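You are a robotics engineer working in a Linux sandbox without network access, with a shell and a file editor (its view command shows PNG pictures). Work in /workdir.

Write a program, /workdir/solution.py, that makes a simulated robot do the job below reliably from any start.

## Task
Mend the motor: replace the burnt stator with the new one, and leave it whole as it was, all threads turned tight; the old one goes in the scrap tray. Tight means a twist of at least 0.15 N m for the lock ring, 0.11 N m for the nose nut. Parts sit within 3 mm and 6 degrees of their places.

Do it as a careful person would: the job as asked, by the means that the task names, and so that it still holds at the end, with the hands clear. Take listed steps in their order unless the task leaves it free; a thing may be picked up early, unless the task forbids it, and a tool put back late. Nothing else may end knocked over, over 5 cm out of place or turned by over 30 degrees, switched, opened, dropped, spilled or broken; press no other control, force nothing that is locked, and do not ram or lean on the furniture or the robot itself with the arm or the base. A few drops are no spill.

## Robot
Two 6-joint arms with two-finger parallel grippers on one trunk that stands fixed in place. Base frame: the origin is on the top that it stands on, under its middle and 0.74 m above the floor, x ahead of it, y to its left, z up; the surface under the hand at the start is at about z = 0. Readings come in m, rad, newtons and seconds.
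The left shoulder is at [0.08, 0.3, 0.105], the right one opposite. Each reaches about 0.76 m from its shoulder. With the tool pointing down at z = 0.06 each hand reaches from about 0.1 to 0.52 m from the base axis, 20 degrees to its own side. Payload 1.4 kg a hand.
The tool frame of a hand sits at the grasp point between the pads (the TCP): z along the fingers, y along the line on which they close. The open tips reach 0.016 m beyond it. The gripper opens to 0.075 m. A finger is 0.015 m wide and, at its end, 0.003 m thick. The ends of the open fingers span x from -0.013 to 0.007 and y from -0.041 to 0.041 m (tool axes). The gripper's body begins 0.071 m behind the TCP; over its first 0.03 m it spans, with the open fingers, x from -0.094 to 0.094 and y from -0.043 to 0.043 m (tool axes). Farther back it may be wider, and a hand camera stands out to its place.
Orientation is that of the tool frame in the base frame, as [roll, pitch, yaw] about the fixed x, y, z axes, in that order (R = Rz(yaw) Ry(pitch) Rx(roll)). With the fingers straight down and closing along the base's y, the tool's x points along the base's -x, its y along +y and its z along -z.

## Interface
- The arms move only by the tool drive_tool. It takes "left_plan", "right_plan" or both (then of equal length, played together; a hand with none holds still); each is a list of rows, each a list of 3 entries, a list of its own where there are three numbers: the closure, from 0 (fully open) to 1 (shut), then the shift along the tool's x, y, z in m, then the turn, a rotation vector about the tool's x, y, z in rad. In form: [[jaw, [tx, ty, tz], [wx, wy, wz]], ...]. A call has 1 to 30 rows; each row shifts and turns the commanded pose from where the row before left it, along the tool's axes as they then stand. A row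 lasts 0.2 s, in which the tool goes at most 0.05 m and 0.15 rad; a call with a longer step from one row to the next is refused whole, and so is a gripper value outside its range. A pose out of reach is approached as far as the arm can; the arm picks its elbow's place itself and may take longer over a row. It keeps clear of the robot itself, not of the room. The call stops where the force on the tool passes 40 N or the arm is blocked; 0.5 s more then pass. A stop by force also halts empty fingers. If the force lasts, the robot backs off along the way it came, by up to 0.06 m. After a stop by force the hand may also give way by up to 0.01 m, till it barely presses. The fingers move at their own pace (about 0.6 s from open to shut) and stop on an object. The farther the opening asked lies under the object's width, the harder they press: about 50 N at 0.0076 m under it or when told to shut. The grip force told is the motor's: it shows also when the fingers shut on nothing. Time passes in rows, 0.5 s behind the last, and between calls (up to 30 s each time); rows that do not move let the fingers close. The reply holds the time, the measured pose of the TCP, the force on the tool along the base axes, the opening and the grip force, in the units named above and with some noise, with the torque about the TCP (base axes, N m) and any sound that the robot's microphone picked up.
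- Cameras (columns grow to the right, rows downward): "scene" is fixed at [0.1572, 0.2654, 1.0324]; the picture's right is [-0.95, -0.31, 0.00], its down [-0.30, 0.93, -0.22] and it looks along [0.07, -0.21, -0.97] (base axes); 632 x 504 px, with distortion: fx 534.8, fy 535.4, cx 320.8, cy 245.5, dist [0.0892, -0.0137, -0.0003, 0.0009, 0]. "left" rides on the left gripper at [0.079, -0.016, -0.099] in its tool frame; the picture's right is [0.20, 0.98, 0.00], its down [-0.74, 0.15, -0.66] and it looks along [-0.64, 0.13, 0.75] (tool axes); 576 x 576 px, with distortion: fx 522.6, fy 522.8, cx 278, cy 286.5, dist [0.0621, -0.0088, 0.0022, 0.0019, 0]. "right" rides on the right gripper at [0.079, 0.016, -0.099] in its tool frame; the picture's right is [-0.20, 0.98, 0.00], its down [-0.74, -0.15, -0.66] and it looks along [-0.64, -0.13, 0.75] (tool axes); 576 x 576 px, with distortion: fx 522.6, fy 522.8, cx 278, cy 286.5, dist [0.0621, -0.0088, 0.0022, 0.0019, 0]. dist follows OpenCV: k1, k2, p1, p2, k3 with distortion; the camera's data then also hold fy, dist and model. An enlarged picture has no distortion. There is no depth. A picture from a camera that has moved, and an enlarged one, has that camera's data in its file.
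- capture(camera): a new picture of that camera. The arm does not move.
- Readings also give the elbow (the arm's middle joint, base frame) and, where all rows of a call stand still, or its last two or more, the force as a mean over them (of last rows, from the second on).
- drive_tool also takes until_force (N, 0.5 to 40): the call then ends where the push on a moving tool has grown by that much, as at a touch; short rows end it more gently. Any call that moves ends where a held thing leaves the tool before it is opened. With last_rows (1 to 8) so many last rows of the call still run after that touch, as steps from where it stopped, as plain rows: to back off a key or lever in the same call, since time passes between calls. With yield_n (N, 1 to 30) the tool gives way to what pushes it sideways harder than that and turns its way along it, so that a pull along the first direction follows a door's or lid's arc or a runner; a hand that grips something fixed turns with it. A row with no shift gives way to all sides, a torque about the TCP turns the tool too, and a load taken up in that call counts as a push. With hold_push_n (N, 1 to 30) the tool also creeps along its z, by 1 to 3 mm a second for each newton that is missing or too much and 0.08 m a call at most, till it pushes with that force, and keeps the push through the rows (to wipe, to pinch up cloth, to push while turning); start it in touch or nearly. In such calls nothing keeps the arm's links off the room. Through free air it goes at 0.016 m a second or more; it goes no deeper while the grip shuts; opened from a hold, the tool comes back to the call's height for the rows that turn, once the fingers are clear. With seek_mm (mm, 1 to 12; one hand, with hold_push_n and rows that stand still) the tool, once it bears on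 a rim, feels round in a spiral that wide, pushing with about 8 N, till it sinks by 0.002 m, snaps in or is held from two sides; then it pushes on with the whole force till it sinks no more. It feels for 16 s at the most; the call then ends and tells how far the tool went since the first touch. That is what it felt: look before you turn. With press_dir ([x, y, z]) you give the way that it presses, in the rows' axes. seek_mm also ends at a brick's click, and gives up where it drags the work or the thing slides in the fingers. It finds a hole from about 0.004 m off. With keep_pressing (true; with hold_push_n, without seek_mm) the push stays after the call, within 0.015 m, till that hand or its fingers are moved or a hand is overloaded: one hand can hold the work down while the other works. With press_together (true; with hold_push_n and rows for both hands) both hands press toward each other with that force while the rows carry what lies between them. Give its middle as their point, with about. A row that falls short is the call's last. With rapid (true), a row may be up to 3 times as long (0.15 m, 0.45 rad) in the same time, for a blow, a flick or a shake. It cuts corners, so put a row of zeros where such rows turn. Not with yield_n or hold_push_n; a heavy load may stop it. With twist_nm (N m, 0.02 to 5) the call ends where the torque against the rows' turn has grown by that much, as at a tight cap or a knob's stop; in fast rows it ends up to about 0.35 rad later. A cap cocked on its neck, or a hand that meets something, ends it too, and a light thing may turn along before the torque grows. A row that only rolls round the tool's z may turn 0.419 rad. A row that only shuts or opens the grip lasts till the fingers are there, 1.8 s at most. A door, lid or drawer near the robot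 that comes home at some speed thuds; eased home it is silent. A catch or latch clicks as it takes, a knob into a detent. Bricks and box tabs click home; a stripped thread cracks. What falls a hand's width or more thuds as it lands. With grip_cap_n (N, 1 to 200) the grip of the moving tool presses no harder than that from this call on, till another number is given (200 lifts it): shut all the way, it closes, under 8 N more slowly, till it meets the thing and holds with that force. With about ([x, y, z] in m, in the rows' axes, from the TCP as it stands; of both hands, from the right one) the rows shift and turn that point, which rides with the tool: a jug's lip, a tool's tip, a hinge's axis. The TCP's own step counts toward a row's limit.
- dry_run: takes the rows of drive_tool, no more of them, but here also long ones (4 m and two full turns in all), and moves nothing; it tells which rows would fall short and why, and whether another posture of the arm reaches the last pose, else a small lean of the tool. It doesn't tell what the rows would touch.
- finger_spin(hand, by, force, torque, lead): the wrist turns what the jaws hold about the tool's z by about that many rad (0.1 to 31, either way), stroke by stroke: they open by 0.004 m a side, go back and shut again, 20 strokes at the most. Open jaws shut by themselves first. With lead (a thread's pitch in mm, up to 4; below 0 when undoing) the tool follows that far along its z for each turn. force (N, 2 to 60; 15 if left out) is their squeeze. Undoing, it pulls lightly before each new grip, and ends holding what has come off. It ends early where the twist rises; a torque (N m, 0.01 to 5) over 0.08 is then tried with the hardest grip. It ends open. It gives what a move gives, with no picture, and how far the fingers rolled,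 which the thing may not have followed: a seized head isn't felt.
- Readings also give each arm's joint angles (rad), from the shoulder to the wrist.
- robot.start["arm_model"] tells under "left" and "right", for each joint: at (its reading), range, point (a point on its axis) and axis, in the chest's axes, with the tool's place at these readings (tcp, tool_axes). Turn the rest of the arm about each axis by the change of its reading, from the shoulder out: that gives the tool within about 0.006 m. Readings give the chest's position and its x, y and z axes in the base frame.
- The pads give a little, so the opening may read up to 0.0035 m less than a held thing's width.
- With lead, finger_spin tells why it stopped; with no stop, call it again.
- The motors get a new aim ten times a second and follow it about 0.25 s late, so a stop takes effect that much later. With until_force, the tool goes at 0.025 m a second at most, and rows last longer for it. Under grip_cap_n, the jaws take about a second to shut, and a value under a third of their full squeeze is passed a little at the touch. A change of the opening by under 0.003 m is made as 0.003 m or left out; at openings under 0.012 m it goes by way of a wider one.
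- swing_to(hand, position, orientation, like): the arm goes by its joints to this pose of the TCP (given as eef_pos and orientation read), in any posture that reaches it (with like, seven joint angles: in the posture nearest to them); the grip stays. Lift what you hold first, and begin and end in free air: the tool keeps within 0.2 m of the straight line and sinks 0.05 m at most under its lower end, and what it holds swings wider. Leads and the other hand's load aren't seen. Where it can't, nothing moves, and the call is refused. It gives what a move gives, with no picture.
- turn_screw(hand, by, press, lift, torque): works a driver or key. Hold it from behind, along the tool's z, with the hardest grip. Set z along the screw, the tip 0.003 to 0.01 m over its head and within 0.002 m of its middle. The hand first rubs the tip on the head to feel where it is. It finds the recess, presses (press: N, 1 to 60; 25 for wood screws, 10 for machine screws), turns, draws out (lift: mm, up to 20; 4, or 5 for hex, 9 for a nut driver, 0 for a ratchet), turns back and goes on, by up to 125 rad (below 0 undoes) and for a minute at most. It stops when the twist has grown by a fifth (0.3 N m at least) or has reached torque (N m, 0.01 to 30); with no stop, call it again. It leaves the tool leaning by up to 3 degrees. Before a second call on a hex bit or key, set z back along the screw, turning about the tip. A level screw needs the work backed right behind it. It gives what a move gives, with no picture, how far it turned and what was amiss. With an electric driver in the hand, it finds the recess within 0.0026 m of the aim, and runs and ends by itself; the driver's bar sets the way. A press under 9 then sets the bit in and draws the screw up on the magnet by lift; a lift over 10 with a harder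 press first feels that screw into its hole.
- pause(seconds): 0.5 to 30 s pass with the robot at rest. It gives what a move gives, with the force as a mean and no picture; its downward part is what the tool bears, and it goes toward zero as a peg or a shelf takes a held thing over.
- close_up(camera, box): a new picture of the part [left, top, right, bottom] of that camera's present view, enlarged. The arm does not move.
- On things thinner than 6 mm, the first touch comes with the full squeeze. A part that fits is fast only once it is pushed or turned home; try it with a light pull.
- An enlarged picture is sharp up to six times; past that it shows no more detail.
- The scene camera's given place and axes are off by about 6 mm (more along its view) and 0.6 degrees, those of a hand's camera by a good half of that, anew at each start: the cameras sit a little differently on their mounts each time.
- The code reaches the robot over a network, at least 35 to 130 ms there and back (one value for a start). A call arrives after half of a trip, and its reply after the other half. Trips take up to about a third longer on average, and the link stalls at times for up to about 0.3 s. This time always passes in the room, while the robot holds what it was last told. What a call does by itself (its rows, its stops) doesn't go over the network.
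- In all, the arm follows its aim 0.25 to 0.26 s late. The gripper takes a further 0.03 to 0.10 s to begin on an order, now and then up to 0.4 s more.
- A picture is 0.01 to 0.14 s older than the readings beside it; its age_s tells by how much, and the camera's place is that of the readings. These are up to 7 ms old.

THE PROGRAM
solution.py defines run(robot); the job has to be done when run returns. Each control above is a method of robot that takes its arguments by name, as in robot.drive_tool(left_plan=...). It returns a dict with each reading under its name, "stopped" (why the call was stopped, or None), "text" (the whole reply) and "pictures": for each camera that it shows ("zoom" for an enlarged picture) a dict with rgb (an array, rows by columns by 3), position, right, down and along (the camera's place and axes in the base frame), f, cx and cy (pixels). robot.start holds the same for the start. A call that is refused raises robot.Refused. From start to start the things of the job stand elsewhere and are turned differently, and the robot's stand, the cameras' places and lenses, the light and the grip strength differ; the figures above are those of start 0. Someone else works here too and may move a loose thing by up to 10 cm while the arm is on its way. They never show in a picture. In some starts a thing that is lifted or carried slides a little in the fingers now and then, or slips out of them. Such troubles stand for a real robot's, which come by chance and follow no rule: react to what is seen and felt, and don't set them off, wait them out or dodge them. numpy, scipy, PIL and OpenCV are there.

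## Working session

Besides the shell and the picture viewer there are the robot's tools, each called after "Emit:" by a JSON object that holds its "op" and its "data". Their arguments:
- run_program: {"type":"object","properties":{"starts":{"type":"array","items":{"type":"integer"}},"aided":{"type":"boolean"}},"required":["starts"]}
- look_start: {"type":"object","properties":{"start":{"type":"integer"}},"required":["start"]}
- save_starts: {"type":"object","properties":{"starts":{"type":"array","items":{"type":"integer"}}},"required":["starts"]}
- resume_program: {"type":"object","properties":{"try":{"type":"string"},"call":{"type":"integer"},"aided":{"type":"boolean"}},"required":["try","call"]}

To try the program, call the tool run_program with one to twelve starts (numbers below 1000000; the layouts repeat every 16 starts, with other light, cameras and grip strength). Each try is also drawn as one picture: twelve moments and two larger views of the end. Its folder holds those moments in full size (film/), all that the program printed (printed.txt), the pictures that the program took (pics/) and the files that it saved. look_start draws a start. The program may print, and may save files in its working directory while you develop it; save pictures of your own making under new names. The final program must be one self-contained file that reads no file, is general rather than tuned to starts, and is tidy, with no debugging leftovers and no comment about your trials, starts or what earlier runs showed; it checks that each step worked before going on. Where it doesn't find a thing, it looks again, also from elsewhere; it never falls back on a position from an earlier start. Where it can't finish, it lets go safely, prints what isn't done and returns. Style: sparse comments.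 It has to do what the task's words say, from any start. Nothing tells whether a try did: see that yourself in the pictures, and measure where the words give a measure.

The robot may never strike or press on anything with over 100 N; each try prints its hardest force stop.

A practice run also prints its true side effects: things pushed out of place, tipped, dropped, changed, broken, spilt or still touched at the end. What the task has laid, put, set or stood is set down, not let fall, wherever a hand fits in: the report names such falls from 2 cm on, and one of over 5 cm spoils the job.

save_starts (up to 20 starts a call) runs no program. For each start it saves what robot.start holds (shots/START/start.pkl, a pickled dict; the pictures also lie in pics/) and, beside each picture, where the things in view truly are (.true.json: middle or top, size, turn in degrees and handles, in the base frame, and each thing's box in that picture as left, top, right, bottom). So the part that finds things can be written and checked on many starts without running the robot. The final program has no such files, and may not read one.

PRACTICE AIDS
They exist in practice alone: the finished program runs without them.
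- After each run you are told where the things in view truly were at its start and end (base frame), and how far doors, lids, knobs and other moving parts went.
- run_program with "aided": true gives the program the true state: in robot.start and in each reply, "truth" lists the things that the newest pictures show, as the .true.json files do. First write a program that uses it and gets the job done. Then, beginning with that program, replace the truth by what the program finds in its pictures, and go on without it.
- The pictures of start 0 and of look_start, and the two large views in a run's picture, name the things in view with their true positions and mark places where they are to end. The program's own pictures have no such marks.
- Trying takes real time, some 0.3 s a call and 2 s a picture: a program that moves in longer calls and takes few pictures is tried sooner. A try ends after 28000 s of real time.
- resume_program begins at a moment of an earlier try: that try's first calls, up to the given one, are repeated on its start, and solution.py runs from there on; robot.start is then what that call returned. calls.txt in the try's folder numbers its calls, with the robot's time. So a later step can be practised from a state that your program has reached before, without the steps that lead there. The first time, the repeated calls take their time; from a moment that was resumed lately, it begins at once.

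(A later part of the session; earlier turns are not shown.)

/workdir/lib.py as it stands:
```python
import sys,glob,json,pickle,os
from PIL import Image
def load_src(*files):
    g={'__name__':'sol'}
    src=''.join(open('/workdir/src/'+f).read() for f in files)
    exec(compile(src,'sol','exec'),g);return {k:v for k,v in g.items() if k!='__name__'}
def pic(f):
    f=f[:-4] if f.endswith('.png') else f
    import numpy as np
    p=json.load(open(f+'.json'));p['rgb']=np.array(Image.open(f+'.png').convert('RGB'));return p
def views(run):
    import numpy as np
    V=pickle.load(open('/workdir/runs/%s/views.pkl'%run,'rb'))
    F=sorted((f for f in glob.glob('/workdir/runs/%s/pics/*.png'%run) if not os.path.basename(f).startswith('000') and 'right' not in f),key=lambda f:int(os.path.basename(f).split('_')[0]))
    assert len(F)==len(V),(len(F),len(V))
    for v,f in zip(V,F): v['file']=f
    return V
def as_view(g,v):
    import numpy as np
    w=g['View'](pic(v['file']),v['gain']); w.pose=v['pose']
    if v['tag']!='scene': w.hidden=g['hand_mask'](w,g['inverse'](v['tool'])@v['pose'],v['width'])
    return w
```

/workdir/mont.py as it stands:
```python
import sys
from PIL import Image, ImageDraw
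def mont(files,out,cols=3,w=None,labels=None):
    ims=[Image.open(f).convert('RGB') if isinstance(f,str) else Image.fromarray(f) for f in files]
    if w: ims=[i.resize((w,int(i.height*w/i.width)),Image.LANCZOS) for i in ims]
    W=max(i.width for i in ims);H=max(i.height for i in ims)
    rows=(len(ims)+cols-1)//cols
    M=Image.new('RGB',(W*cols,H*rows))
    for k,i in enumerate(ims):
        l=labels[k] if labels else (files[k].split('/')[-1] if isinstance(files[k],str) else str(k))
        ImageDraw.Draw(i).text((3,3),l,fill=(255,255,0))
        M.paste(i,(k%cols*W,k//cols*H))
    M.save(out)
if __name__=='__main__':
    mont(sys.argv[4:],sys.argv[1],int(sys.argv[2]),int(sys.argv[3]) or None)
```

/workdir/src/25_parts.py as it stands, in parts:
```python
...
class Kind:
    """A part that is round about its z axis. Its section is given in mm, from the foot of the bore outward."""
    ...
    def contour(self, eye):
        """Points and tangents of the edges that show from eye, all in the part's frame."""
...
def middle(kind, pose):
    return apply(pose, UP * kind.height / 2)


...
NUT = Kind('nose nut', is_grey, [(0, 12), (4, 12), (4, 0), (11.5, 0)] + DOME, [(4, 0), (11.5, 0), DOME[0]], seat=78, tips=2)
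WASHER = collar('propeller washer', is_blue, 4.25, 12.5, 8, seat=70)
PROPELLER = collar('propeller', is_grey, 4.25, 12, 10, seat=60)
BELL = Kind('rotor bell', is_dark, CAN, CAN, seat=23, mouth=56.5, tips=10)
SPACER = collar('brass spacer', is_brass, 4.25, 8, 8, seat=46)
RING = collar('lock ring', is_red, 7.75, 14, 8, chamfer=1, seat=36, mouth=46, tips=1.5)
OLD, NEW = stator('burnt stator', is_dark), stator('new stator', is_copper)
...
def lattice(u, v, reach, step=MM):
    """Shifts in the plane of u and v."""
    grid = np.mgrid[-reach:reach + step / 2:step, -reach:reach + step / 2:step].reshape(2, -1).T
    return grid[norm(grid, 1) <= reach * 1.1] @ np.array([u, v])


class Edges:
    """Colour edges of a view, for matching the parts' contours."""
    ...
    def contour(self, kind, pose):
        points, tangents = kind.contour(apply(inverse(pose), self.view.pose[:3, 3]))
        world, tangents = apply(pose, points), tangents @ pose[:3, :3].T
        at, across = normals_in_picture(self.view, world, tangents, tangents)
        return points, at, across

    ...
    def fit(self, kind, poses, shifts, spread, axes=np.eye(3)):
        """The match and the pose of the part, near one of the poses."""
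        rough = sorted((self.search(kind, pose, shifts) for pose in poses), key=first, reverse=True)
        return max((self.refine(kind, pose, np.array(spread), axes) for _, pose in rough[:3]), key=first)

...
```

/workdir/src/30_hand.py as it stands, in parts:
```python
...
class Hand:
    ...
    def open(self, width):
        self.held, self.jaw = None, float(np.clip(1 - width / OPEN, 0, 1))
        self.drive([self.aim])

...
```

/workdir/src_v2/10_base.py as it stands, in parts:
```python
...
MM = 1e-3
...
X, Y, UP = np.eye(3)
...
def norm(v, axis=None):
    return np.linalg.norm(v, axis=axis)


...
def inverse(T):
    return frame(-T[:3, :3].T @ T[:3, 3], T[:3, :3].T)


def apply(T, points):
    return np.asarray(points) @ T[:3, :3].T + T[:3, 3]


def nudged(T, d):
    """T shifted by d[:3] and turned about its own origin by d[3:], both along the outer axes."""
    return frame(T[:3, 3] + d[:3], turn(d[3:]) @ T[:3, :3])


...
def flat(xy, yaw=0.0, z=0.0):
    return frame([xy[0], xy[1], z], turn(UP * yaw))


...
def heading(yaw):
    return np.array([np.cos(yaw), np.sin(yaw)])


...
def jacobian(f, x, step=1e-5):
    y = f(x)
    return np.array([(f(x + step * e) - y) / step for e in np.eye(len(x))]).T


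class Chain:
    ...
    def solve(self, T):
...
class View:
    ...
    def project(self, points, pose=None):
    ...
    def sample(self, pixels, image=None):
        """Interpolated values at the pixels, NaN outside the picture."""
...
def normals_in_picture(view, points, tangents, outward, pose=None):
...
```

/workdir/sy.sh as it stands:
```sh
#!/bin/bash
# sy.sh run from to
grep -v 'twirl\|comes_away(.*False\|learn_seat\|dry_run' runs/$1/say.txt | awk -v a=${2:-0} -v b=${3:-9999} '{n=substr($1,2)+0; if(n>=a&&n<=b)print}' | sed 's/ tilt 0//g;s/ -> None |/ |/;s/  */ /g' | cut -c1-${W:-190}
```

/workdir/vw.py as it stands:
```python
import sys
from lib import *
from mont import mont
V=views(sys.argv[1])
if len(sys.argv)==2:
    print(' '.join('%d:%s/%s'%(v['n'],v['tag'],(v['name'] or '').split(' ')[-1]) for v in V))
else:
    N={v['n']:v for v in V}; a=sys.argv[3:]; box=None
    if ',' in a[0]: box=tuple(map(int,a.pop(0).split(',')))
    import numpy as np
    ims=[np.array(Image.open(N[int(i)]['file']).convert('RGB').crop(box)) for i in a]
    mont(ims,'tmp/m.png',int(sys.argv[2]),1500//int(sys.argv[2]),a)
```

View /workdir/tmp/m.png

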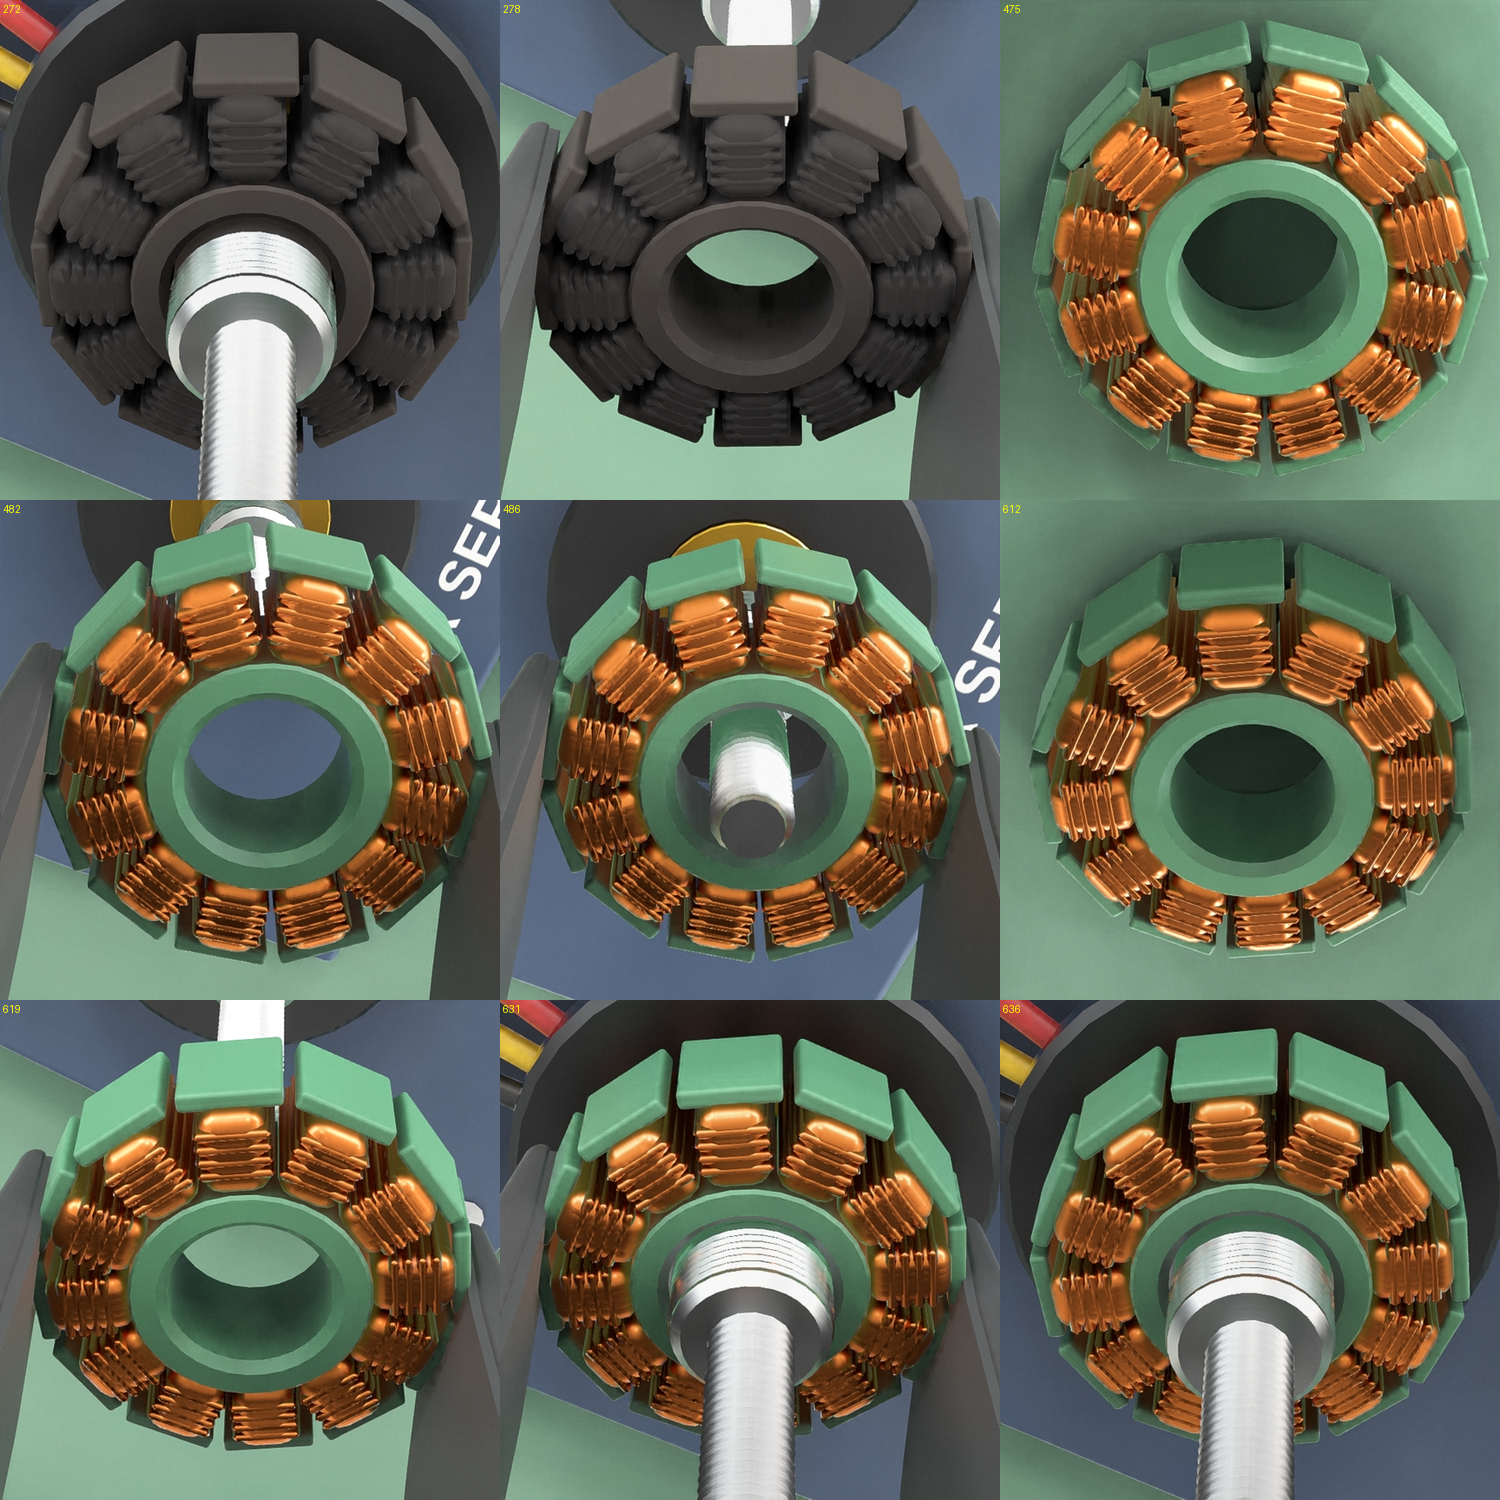

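```bash
cd /workdir && cat > z1.py <<'EOF'
from lib import *
import numpy as np
from mont import mont
g=load_src('10_base.py','20_plate.py','25_parts.py','30_hand.py','40_job.py');globals().update(g)
np.set_printoptions(linewidth=220,suppress=True,precision=2)
K={k.name:k for k in (NUT,WASHER,PROPELLER,BELL,SPACER,RING,OLD,NEW)}
def draw(w,kind,pose,sc=1):
    im=np.clip(w.rgb*1.1,0,255).astype(np.uint8).copy()
    if sc!=1: im=cv2.resize(im,None,fx=sc,fy=sc,interpolation=cv2.INTER_CUBIC)
    _,at,_=Edges(w).contour(kind,pose)
    for p in at: cv2.circle(im,tuple((p*sc+(sc-1)/2).round().astype(int)),2,(255,255,0),-1)
    return im
if __name__=='__main__':
    V={v['n']:v for v in views(sys.argv[1])};ims=[]
    for n in map(int,sys.argv[2:]):
        v=V[n];w=as_view(g,v);k=K[v['name']];print(n,w.size,w.f,v['part'][:3,3]*1e3)
        ims.append(draw(w,k,flat(v['motor'][:2,3],0,k.seat)))
    mont(ims,'tmp/m.png',3,560)
EOF
python3 z1.py 021_start30 41 134 152 171 191 212 272 636 830
```

```text
41 [576 576] [2390. 2390.] [325.19 163.18  78.1 ]
134 [576 576] [2510.6 2510.6] [324.35 163.29  68.6 ]
152 [576 576] [2508.9 2508.9] [324.04 163.41  58.63]
171 [576 576] [1371.7 1371.7] [324.15 163.49  22.77]
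191 [576 576] [2510.6 2510.6] [324.08 163.5   45.85]
212 [576 576] [2508.9 2508.9] [324.01 163.44  36.  ]
272 [576 576] [1848.9 1848.9] [323.72 163.42  20.9 ]
636 [576 576] [1820.6 1820.6] [322.87 163.47  20.93]
830 [576 576] [2510.6 2510.6] [322.76 163.53  68.77]
```

View /workdir/tmp/m.png

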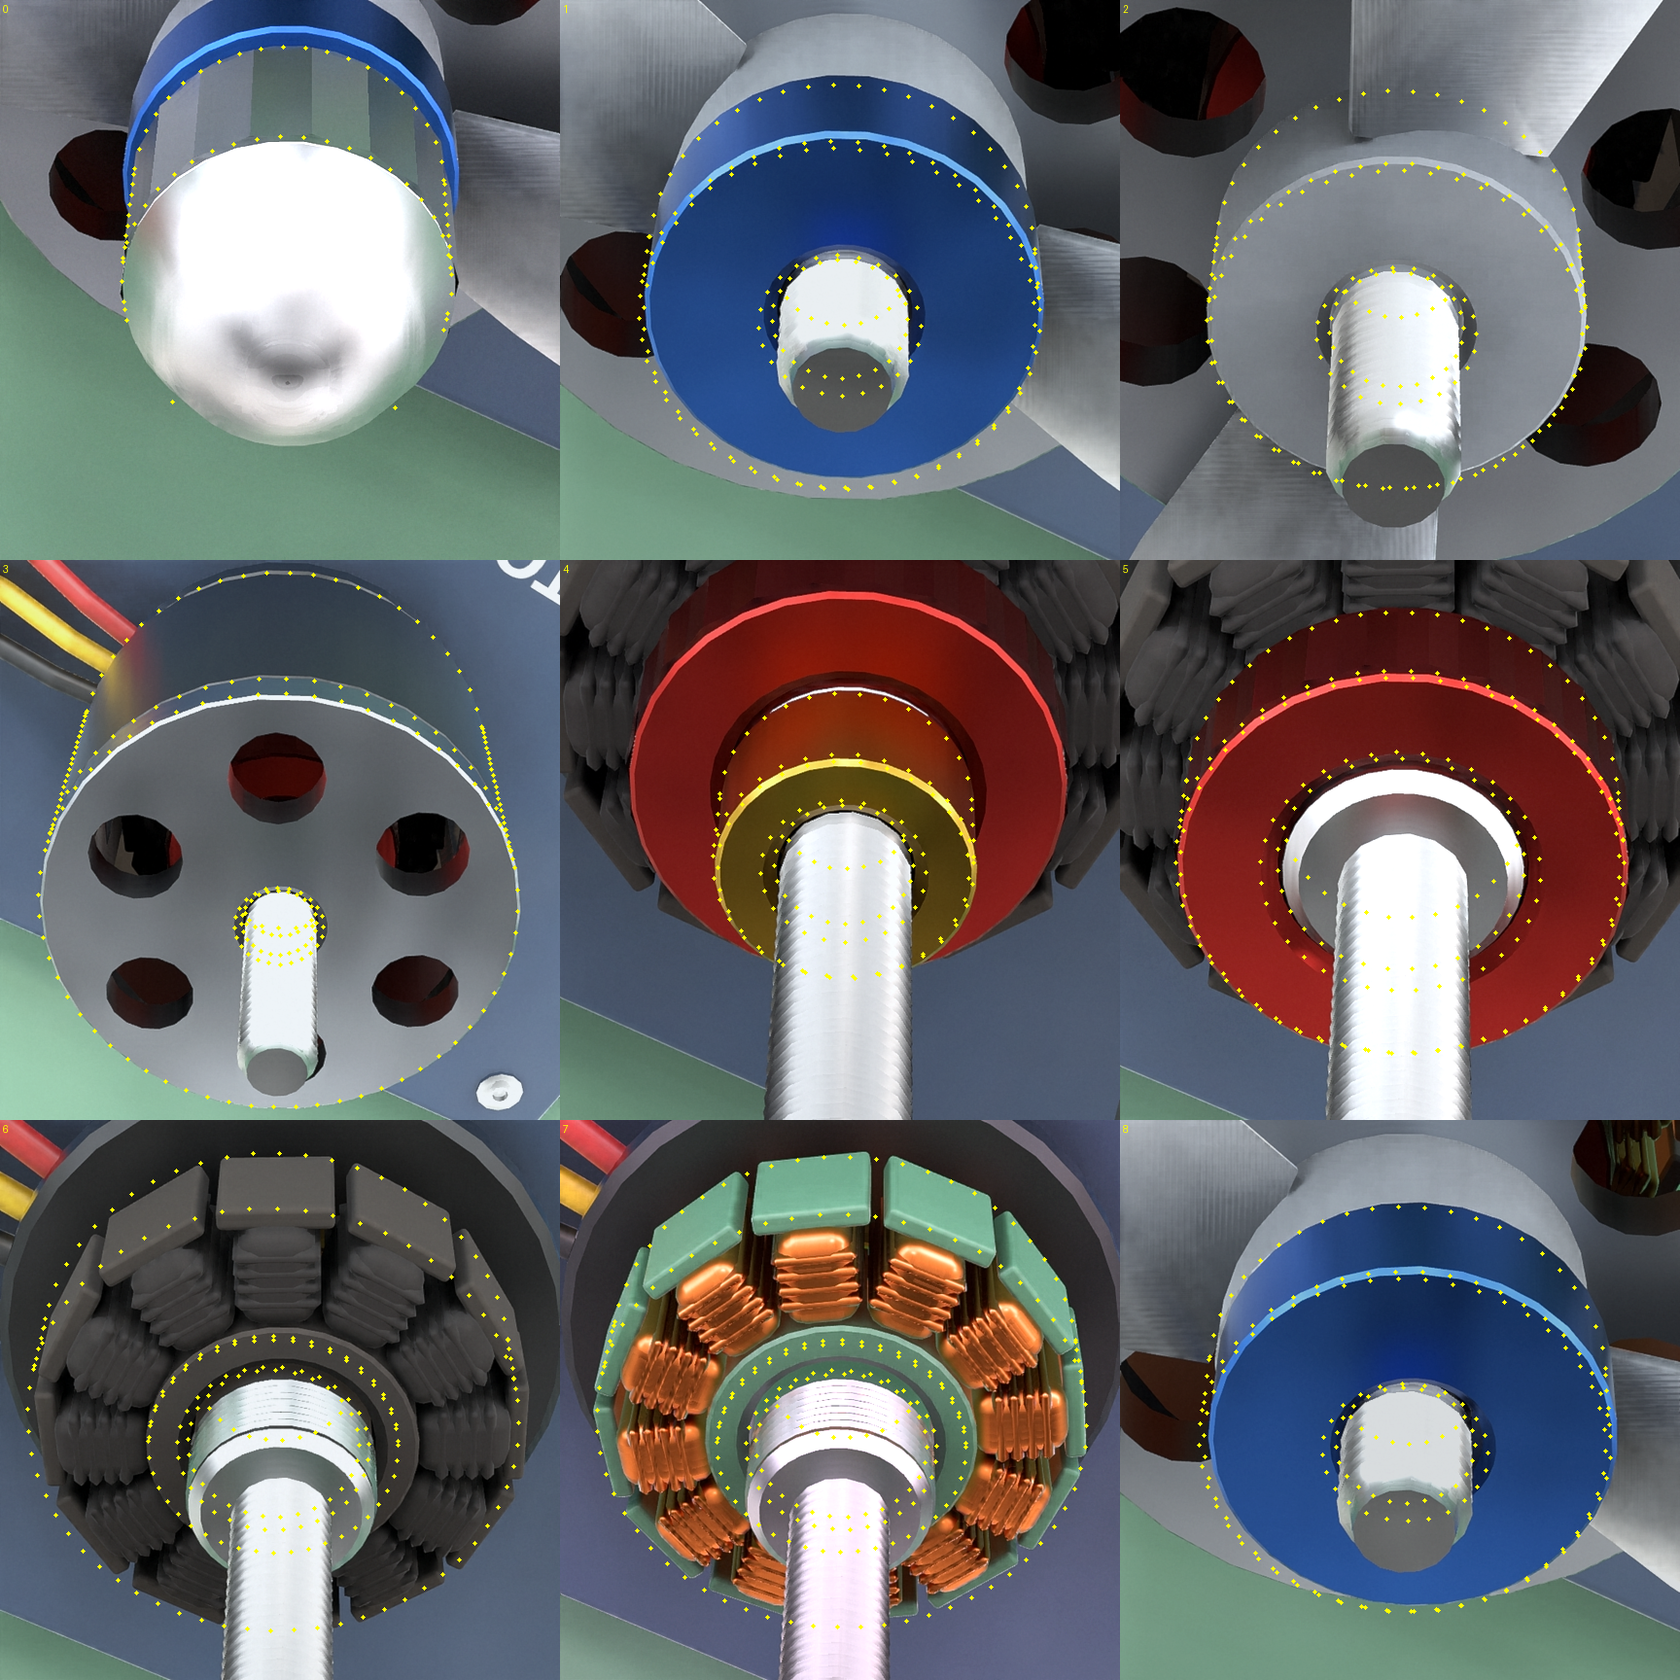

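```bash
cd /workdir && cat > z2.py <<'EOF'
from z1 import *
def hub(R,bore,c,h=14,b=0.3):
    s=[(bore,c),(bore+c,0),(R-b,0),(R,b),(R,h-b),(R-b,h),(bore+c,h),(bore,h-c)]
    return s
def fitd(W,P,make,x0,sp,reaches=(12,8,5,3,2,2),pz=None):
    """joint fit of dims x and poses; make(x)->list of circles (mm) and Kind for visibility"""
    x=np.array(x0,float);D=np.zeros((len(W),5));E=[Edges(w) for w in W]
    ang=np.linspace(0,2*np.pi,120,endpoint=False);out=np.c_[heading(ang).T,0*ang]
    def pose(i,d): return nudged(P[i],np.r_[d[:3]*MM,d[3:]*0.01,0])
    def pts(x): return np.vstack([out*r*MM+UP*z*MM for r,z in make(x)[0]])
    for reach in reaches:
        obs=[]
        kind=make(x)[1]
        for i,w in enumerate(W):
            T=pose(i,D[i]);p=pts(x);eye=apply(inverse(T),w.pose[:3,3])
            sight=(eye-p)/norm(eye-p,1)[:,None];way=p+sight*np.geomspace(0.5*MM,0.06,40)[:,None,None]
            r,z=(np.clip(v*1e4+1.5,0,399).astype(int) for v in (norm(way[...,:2],2),way[...,2]))
            ok=~kind.solid[z,r].any(0)
            tan=np.tile(np.cross(UP,out),(len(make(x)[0]),1))@T[:3,:3].T
            at,ac=normals_in_picture(w,apply(T,p),tan,tan)
            st=np.arange(-2*reach-2,2*reach+2.1)/2;line=at[:,None]+ac[:,None]*st[:,None]
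            ok&=w.sample(line[:,[0,-1]],w.hidden).sum(1)==0
            tone=np.nan_to_num(w.sample(line,E[i].tone));sl=norm(tone[:,2:]-tone[:,:-2],2)
            l,pk,rr=sl[:,:-2],sl[:,1:-1],sl[:,2:];worth=np.minimum(pk/0.035,3)*(pk>=l)*(pk>rr)
            pick=np.arange(len(p)),(worth*np.exp(-(st[2:-2]/reach)**2)).argmax(1)
            bend=np.minimum(l+rr-2*pk,-1e-9)[pick]
            f=at+ac*(st[2:-2][pick[1]]+np.clip((l-rr)[pick]/bend/4,-.5,.5))[:,None]
            obs.append((f,ac,np.clip(worth[pick]-.3,0,1)*ok))
        def res(v):
            x=v[:len(x0)];D=v[len(x0):].reshape(-1,5);p=pts(x);R=[]
            for i,w in enumerate(W):
                f,ac,s=obs[i];R.append(((w.project(apply(pose(i,D[i]),p))-f)*ac).sum(1)*np.sqrt(s))
            return np.concatenate(R)
        v=np.r_[x,D.ravel()];S=np.r_[[1.0]*len(x0),np.ravel(sp)];v0=np.r_[x0,np.zeros(D.size)]
        for _ in range(3):
            m,J=res(v),jacobian(res,v,1e-3);wt=1/(1+(m/(0.3*reach))**2)/4
            v=v-np.linalg.solve((J.T*wt)@J+np.diag(1/S**2),(J.T*wt)@m+(v-v0)/S**2)
        x=v[:len(x0)];D=v[len(x0):].reshape(-1,5)
    m=res(v);s=np.concatenate([o[2] for o in obs]);nc=len(make(x)[0])
    print('dims',x,'per circle share',[round(float(((abs(m)<1)*s).reshape(len(W),nc,-1)[:,j].sum()/len(W)/120),2) for j in range(nc)])
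    return x,[pose(i,D[i]) for i in range(len(W))],D
if __name__=='__main__':
    V={v['n']:v for v in views('021_start30')}
    def make(x):
        s=hub(x[0],x[1],x[2]);full=s[:2]+[(x[0],0),(20,2),(20,12),(x[0],12.5)]+s[4:]
        return [s[0],s[5],s[6],s[7]],Kind('x',is_red,full,[s[0],s[5],s[6],s[7]],0)
    ns=[272,636,631];W=[as_view(g,V[n]) for n in ns];P=[flat(V[n]['motor'][:2,3],0,0.022) for n in ns]
    x,P,D=fitd(W,P,make,[11.3,7.6,1.2],[[.4,.4,.05,.1,.1]]*3);print(D)
    k=make(x)[1];ims=[draw(w,k,p) for w,p in zip(W,P)]
    for n in (278,475,482,486,612,619):
        v=V[n];w=as_view(g,v);pose=v['part'];ray=middle(k,pose)-w.pose[:3,3];ray/=norm(ray)
        sh=(lattice(*w.pose[:3,:2].T,1.6*MM,0.2*MM)+ray*np.arange(-12,13)[:,None,None]*MM).reshape(-1,3)
        m,p=Edges(w).fit(k,[pose],sh,[2*MM]*3+[.03]*3);W.append(w);P.append(p);print(n,m,p[:3,3]*1e3,(inverse(v['tool'])@p)[:3,3]*1e3)
    x,P,D=fitd(W,P,make,x,[[.4,.4,.05,.1,.1]]*3+[[3,3,3,3,3]]*6,(6,4,3,2,2));print(D)
    k=make(x)[1];mont([draw(w,k,p) for w,p in zip(W,P)],'tmp/m.png',3,500)
    pickle.dump((ns+[278,475,482,486,612,619],P),open('tmp/statP.pkl','wb'))
EOF
python3 z2.py
```

```text
dims [11.73  7.73  1.  ] per circle share [0.12, 0.56, 0.38, 0.46]
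[[ 0.3   0.46 -0.    0.    0.  ]
 [-0.65  0.18  0.   -0.   -0.01]
 [ 0.51 -0.16  0.    0.    0.02]]
278 0.88451576 [321.48 164.42  96.41] [ 0.12  0.34 14.98]
475 0.7792221 [66.34 51.67  3.48] [ 0.13  0.25 35.3 ]
482 0.76241046 [323.35 162.16 104.79] [-0.31  1.21 19.17]
486 0.713443 [323.18 162.95  64.06] [-0.35  0.55 18.36]
612 0.70115477 [386.84 447.85   1.47] [ 2.68  1.24 26.32]
619 0.79763913 [321.87 165.41 105.16] [ 2.79 -0.42 15.83]
dims [11.75  7.73  1.01] per circle share [0.29, 0.58, 0.74, 0.78]
[[ 0.06  0.   -0.    0.01  0.  ]
 [-0.01  0.    0.   -0.   -0.  ]
 [ 0.02  0.   -0.    0.    0.01]
 [ 0.2  -0.08 -0.25 -0.17 -0.13]
 [-0.09 -0.01  0.18  0.07  0.26]
 [-0.05 -0.08  0.16 -0.16  0.26]
 [-0.07 -0.14  0.23 -0.36  0.35]
 [ 0.01  0.03 -0.02  0.09 -0.19]
 [ 0.04 -0.05 -0.04 -0.23  0.07]]
```

View /workdir/tmp/m.png

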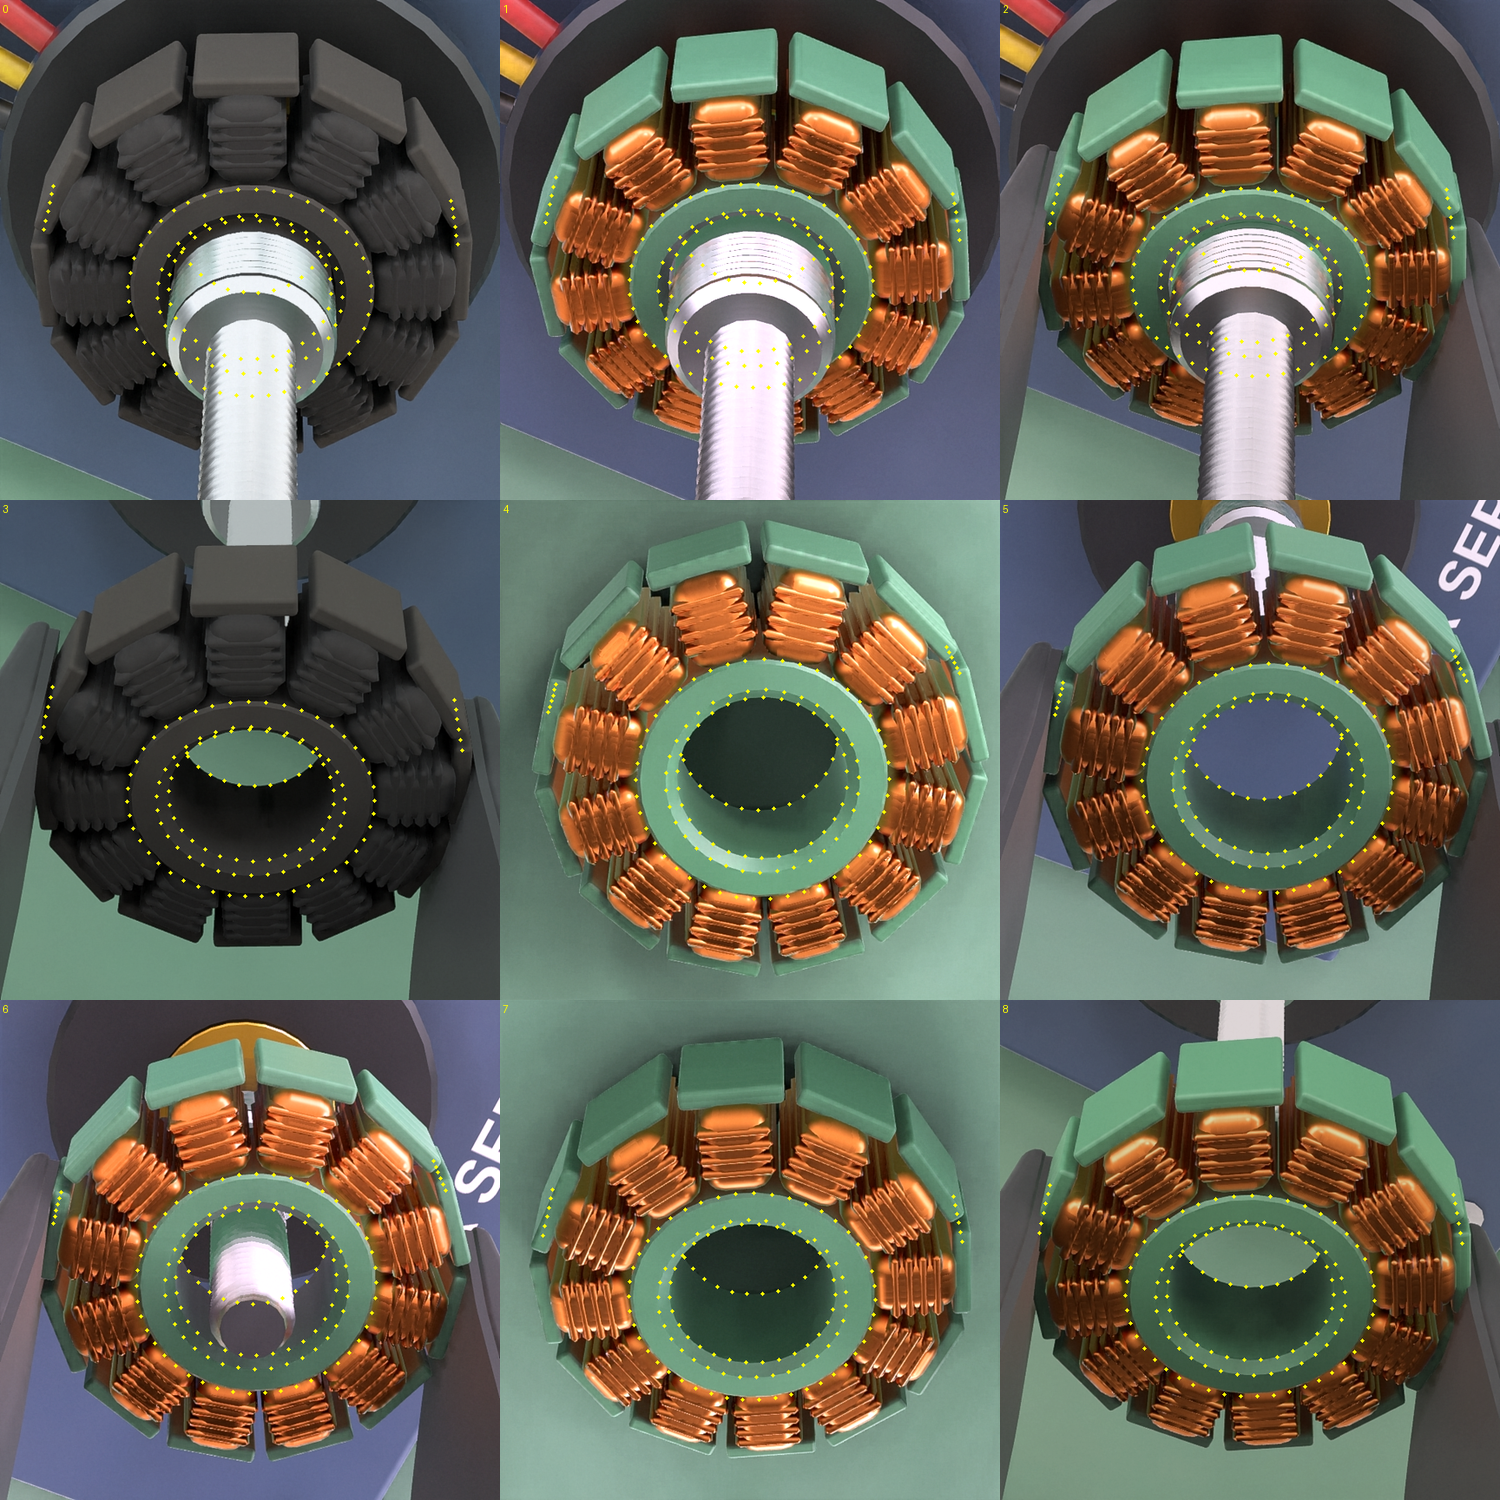

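```bash
cd /workdir && W=170 ./sy.sh 021_start30 745 9999 | grep -v 'fetch\|pick(\|put_on' | head -70
```

```text
#748 t809 sight(bell . [226.9 443.9] 0.02) -> T[230.2 440.7 -0.1] yaw 0 {[0.23, 0.443] z0.0 yaw -68.0 n748}
#750 t811 sight(bell . [230.2 440.6] 0.02) -> T[229.7 441.6 0.1] tilt 1 yaw 0 {[0.23, 0.443] z0.0 yaw -68.0 n750}
#751 t811 sharpen(bell T[229.7 441.6 0.1] tilt 1 yaw 0 .) -> (0.5747 T[229.4 441.5 0.4] tilt 1 yaw 0) 
#754 t815 shut(bell T[229.4 441.5 0.4] tilt 1 yaw 0 35) | tcp[-92.4 278. 25. ] r0.02 l-0.01 w52.8 foot[-92.9 277.4 0.4] hold[ 0.6 0. 24.6] -0.4 tw-0.01 
#755 t816 offer(bell)
#758 t820 sharpen(bell T[324.8 163.1 99. ] tilt 1 yaw -67 . .) -> (0.6259 T[324.8 163.2 99.1] tilt 1 yaw -67) 
#758 t820 measure() | tcp[ 2.7 -0.6 123.4] r0.01 l0.00 w52.8 foot[ 2.1 -0.4 99.1] hold[ 0.7 0. 24.2] -0.4 tw0.00 
#762 t823 sharpen(bell T[323.7 162.3 67.4] tilt 1 yaw -68 . .) -> (0.6483 T[323.5 162.7 67.8] tilt 1 yaw -68) 
#762 t823 measure() | tcp[ 1.2 -1. 91.8] r0.00 l0.00 w52.8 foot[ 0.8 -0.9 67.8] hold[ 0.5 0. 24.1] -0.5 tw-0.09 
#769 t830 press(0.023) | tcp[ 0.3 0.1 46.9] r-0.01 l-0.00 w52.8 foot[-0.2 0.4 22.8] hold[ 0.5 0. 24.1] -0.5 tw0.04 
#771 t830 sharpen(bell T[322.7 163.8 22.6] tilt 1 yaw -68 . .) -> (0.5955 T[322.6 163.9 22.8] tilt 1 yaw -68) 
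#771 t830 measure() | tcp[ 0.2 0.3 47. ] r-0.01 l-0.00 w52.8 foot[-0.1 0.4 22.8] hold[ 0.3 -0.1 24.2] -0.8 tw0.04 
#776 t833 level_on_shaft(bell .) -> 0.02238 {[0.325, 0.17] z0.023 yaw -136.0 n776}
#781 t844 sight(propeller . [353.5 364.3] 0.02) -> T[353.7 365.8 0.2] yaw 118 {[0.354, 0.371] z0.0 yaw -62.0 n781}
#783 t845 sight(propeller . [353.7 365.8] 0.02) -> T[353.6 366.3 -0.5] yaw 118 {[0.354, 0.371] z0.0 yaw -62.0 n783}
#784 t845 sharpen(propeller T[353.6 366.3 -0.5] yaw 118 .) -> (0.8829 T[353.1 366.5 -1. ] yaw 118) 
#787 t850 shut(propeller T[353.1 366.5 -1. ] yaw 118 35) | tcp[ 29.1 204. 17.2] r1.84 l0.00 w22.8 foot[ 29.7 202.6 -1. ] hold[ 1.5 0. 18.2] -0.4 tw-0.01 
#788 t851 offer(propeller)
#791 t855 sharpen(propeller T[320.8 164.5 102.8] tilt 1 yaw 47 . .) -> (0.7878 T[320.8 164.7 102.7] tilt 1 yaw 47) 
#791 t855 measure() | tcp[ -0.2 2.5 120. ] r1.29 l-0.00 w23.2 foot[ -2. 1.2 102.7] hold[ 2.1 0.4 17.4] -0.4 tw0.03 
#798 t862 press(0.06) | tcp[ 1.9 1. 75.9] r1.28 l-0.00 w22.8 foot[ 0.1 -0.3 58.5] hold[ 2.1 0.4 17.4] -0.4 tw0.03 
#800 t862 sharpen(propeller T[322.7 162.6 59.7] tilt 1 yaw 46 . .) -> (0.6664 T[322.9 163.2 58.9] tilt 1 yaw 46) 
#800 t862 measure() | tcp[ 1.9 1. 76. ] r1.28 l-0.00 w22.8 foot[ 0.1 -0.4 58.9] hold[ 2.1 0.4 17.1] -0.3 tw0.03 
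#805 t866 level_on_shaft(propeller .) -> 0.05916 {[0.325, 0.169] z0.06 yaw -134.0 n805}
#808 t869 sight(washer . [319.5 302.8] 0.02) -> T[320.1 302.4 -1.6] yaw 0 {[0.32, 0.307] z0.0 yaw -92.0 n808}
#810 t871 sight(washer . [320.1 302.4] 0.02) -> T[319.9 302.2 -1.5] yaw -0 {[0.32, 0.307] z0.0 yaw -92.0 n810}
#811 t871 sharpen(washer T[319.9 302.2 -1.5] yaw -0 .) -> (0.9519 T[319.5 302.1 -0.7] yaw 0) 
#814 t874 shut(washer T[319.5 302.1 -0.7] yaw 0 35) | tcp[ -3.1 138.6 16.7] r0.39 l-0.01 w22.4 foot[ -3.3 138.6 -0.7] hold[ 0.1 0. 17.4] -0.3 tw-0.04 
#815 t875 offer(washer)
#818 t878 sharpen(washer T[323.8 163.5 100. ] yaw -50 . .) -> (0.9197 T[323.3 163.8 100.8] tilt 1 yaw -50) 
#818 t878 measure() | tcp[ 0.6 0.4 117.7] r0.01 l0.00 w22.4 foot[ 0.5 0.3 100.8] hold[ 0.1 -0.2 16.9] 1.0 tw0.01 
#823 t884 press(0.07) | tcp[ 0.2 1. 85.8] r-0.01 l0.02 w22.4 foot[ 0.4 0.7 68.9] hold[ 0.1 -0.2 16.9] 1.0 tw-0.01 
#825 t884 sharpen(washer T[323.2 163.7 68.3] tilt 1 yaw -50 . .) -> (0.8056 T[322.8 163.9 69.1] yaw -50) 
#825 t884 measure() | tcp[-0.1 1. 86. ] r-0.01 l0.02 w22.4 foot[ 0. 0.4 69.1] hold[ 0.1 -0.5 16.9] 0.9 tw-0.01 
#830 t887 level_on_shaft(washer .) -> 0.06877 {[0.325, 0.17] z0.07 yaw -142.0 n830}
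#833 t893 sight(nut . [243.2 217.9] 0.02) -> T[242.3 216.4 0.9] yaw -0 {[0.245, 0.222] z0.0 yaw -72.0 n833}
#835 t894 sight(nut . [242.3 216.5] 0.02) -> T[242. 215.9 1.4] yaw -0 {[0.245, 0.222] z0.0 yaw -72.0 n835}
#836 t894 sharpen(nut T[242. 215.9 1.4] yaw -0 .) -> (0.5618 T[241.9 214.9 3.2] tilt 1 yaw -0) 
#839 t897 shut(nut T[241.9 214.9 3.2] tilt 1 yaw -0 35) | tcp[-80.7 51.6 20.9] r1.97 l-0.00 w21.6 foot[-80.7 51.4 3.2] hold[ 0.2 0. 17.7] 0.7 tw0.05 
#840 t898 offer(nut)
#843 t901 sharpen(nut T[322.4 166.3 96.2] tilt 2 yaw -3 . .) -> (0.6612 T[322.2 166.8 95.4] tilt 2 yaw -3) 
#843 t901 measure() | tcp[ -0.2 -0.1 117.9] r1.96 l0.01 w21.2 foot[-0.5 3.3 95.4] hold[-3.2 0.8 22.5] 2.8 tw-0.01 
#847 t905 press(0.0855) | tcp[ 0.7 -3.7 106.2] r1.96 l0.05 w21.2 foot[ 0.4 0.7 83.9] hold[-3.2 0.8 22.5] 2.8 tw0.00 
#849 t905 sharpen(nut T[323. 161.4 78.5] yaw -3 . .) -> (0.3833 T[323.1 159.7 81.5] yaw -3) 
#849 t905 measure() | tcp[ 0.6 -3.4 106.6] r1.96 l0.05 w21.2 foot[ 0.4 -3.8 81.5] hold[ 1.8 0.3 25. ] 3.2 tw0.00 
#849 t905 ** Mishap in offer(nut): the nose nut is not on the shaft | tcp[ 0.6 -3.4 106.6] r1.96 l0.05 w21.2 foot[ 0.4 -3.8 81.5] hold[ 1.8 0.3 25. ] 3.2 tw0.00
#849 t905 recover(nut)
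#849 t905 offer(nut)
#851 t906 plate True [ 1.1 -0.9 -0.5 -0.1 -0.1 0.2] [322.8 163.6 44.7]
#852 t906 sharpen(nut T[324.7 153.1 94.7] tilt 1 yaw -3 . .) -> (0.2604 T[324.6 155.2 90.7] tilt 1 yaw -3) 
#852 t906 measure() | tcp[ 3.3 -3. 115.8] r1.96 l0.05 w21.2 foot[ 2.9 -3.4 90.7] hold[ 1.8 0.3 25. ] 3.2 tw0.03 
#857 t913 press(0.0855) | tcp[ 0.9 -0.2 110. ] r1.96 l0.06 w21.2 foot[ 0.5 -0.5 84.9] hold[ 1.8 0.3 25. ] 3.2 tw0.02 
#858 t913 plate True [-1.1 -0.7 0.2 -0. 0.1 0.1] [322.9 163.6 44.9]
#859 t913 sharpen(nut T[322.6 164.7 91.9] tilt 1 yaw -3 . .) -> (0.5702 T[322.5 165.5 90.5] tilt 2 yaw -3) 
#859 t913 measure() | tcp[ -0.3 -0.9 110.2] r1.96 l0.06 w21.2 foot[-0.5 1.9 90.5] hold[-1.6 0.4 19.9] 5.2 tw0.02 
#859 t913 ** Mishap in offer(nut): the nose nut is not on the shaft | tcp[ -0.3 -0.9 110.2] r1.96 l0.06 w21.2 foot[-0.5 1.9 90.5] hold[-1.6 0.4 19.9] 5.2 tw0.02
#859 t913 recover(nut)
#859 t913 offer(nut)
#862 t915 sharpen(nut T[321.4 164.9 99.1] tilt 1 yaw -3 . .) -> (0.6251 T[321.7 164.8 99.5] tilt 2 yaw -3) 
#862 t915 measure() | tcp[ -1.6 -3.6 121.9] r1.97 l0.09 w21.2 foot[-1.3 1.1 99.5] hold[-2.8 0.2 22.7] 6.6 tw-0.07 
#866 t919 press(0.0855) | tcp[ 0.4 -4.3 106.3] r1.96 l0.12 w21.2 foot[ 0.9 1.1 84.1] hold[-2.8 0.2 22.7] 6.6 tw0.00 
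#868 t919 sharpen(nut T[323.3 164.2 83.8] tilt 3 yaw -4 . .) -> (0.6151 T[323.2 164.1 84. ] tilt 4 yaw -4) 
#868 t919 measure() | tcp[ 0.5 -4.1 106.5] r1.96 l0.12 w21.2 foot[ 0.1 0.4 84. ] hold[-1.8 0.9 22.9] 10.5 tw0.00 
#868 t919 screw_on(nut)
#877 t939 shut(nut T[323. 163.7 84.7] yaw 84 35) | tcp[ 0.9 -0.9 107.2] r1.95 l0.22 w21.2 foot[ 1. -0.1 84.7] hold[ 4.2 0. 22.1] 12.7 tw0.00 
#884 t956 shut(nut T[323. 163.7 84. ] yaw 84 35) | tcp[ 0.5 -1.5 106.4] r1.96 l0.23 w21.6 foot[ 0.6 -0.1 84. ] hold[ 3.6 0. 22.2] 13.0 tw-0.02 
#891 t970 shut(nut T[323. 163.7 83.2] yaw 84 35) | tcp[ 1. -1.6 105.9] r1.96 l0.23 w21.2 foot[ 1.2 -0.1 83.2] hold[ 3.6 0. 22.5] 12.9 tw0.01 
#898 t986 shut(nut T[322.9 163.7 82.4] yaw 84 35) | tcp[ 0.4 -1.4 104.3] r1.95 l0.23 w21.6 foot[ 0.6 -0.1 82.4] hold[ 3.6 0. 21.7] 13.0 tw0.03 
#905 t1001 shut(nut T[322.9 163.7 81.6] yaw 84 35) | tcp[ 1. -1. 103.] r1.96 l0.23 w21.6 foot[ 1.2 -0.1 81.6] hold[ 4. 0. 21.] 13.0 tw-0.09 
#912 t1016 shut(nut T[322.9 163.7 80.9] yaw 84 35) | tcp[ 0.5 -0.6 102.9] r1.96 l0.23 w21.6 foot[ 0.6 -0.1 80.9] hold[ 4.5 0. 21.6] 13.1 tw-0.02 
```

```bash
cd /workdir && python3 vw.py 021_start30 4 122 836 843 849 758 762 771 791
```

```text
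(no output)
```

View /workdir/tmp/m.png

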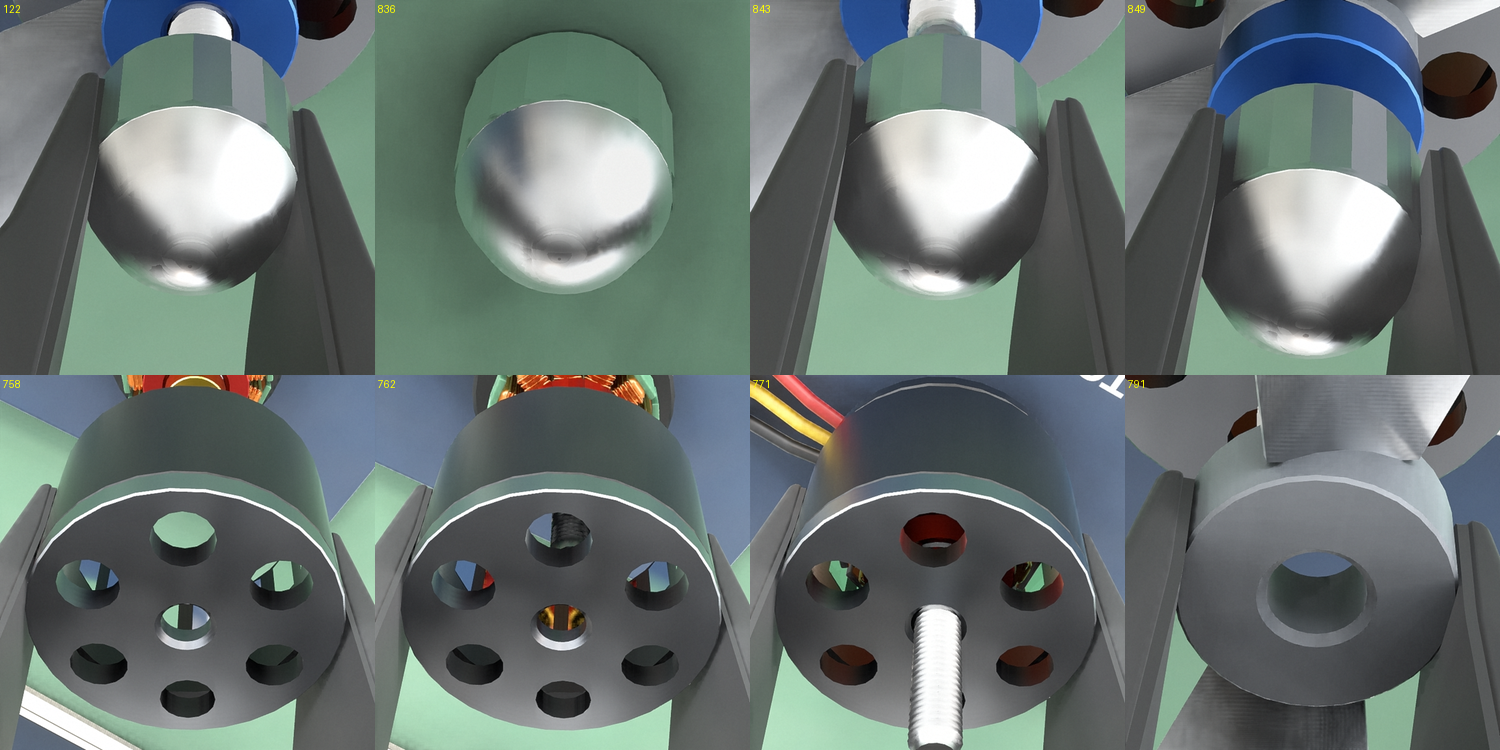

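```bash
cd /workdir && cat > z3.py <<'EOF'
from z1 import *
ims=[];lab=[]
for r in ('021_start0','021_start1','021_start8','021_start23','021_start30'):
    for v in views(r):
        if v['tag'].startswith('zoom') and v['name']=='nose nut' and v['hold'] is None and v['part'][2,3]>0.07:
            w=as_view(g,v);ims.append(draw(w,NUT,flat(v['motor'][:2,3],0,0.078)));lab.append(r+' %d'%v['n'])
            e=apply(inverse(flat(v['motor'][:2,3],0,0.078)),w.pose[:3,3]);print(lab[-1],np.degrees(np.arctan2(norm(e[:2]),e[2]-0.012)))
mont(ims[:6],'tmp/m.png',3,576,lab)
EOF
python3 z3.py
```

```text
021_start0 38 29.728949372940775
021_start1 41 30.59451749636666
021_start8 38 31.20933815012157
021_start23 38 39.75292356331338
021_start30 41 30.474760452019506
021_start30 951 42.069997971305725
```

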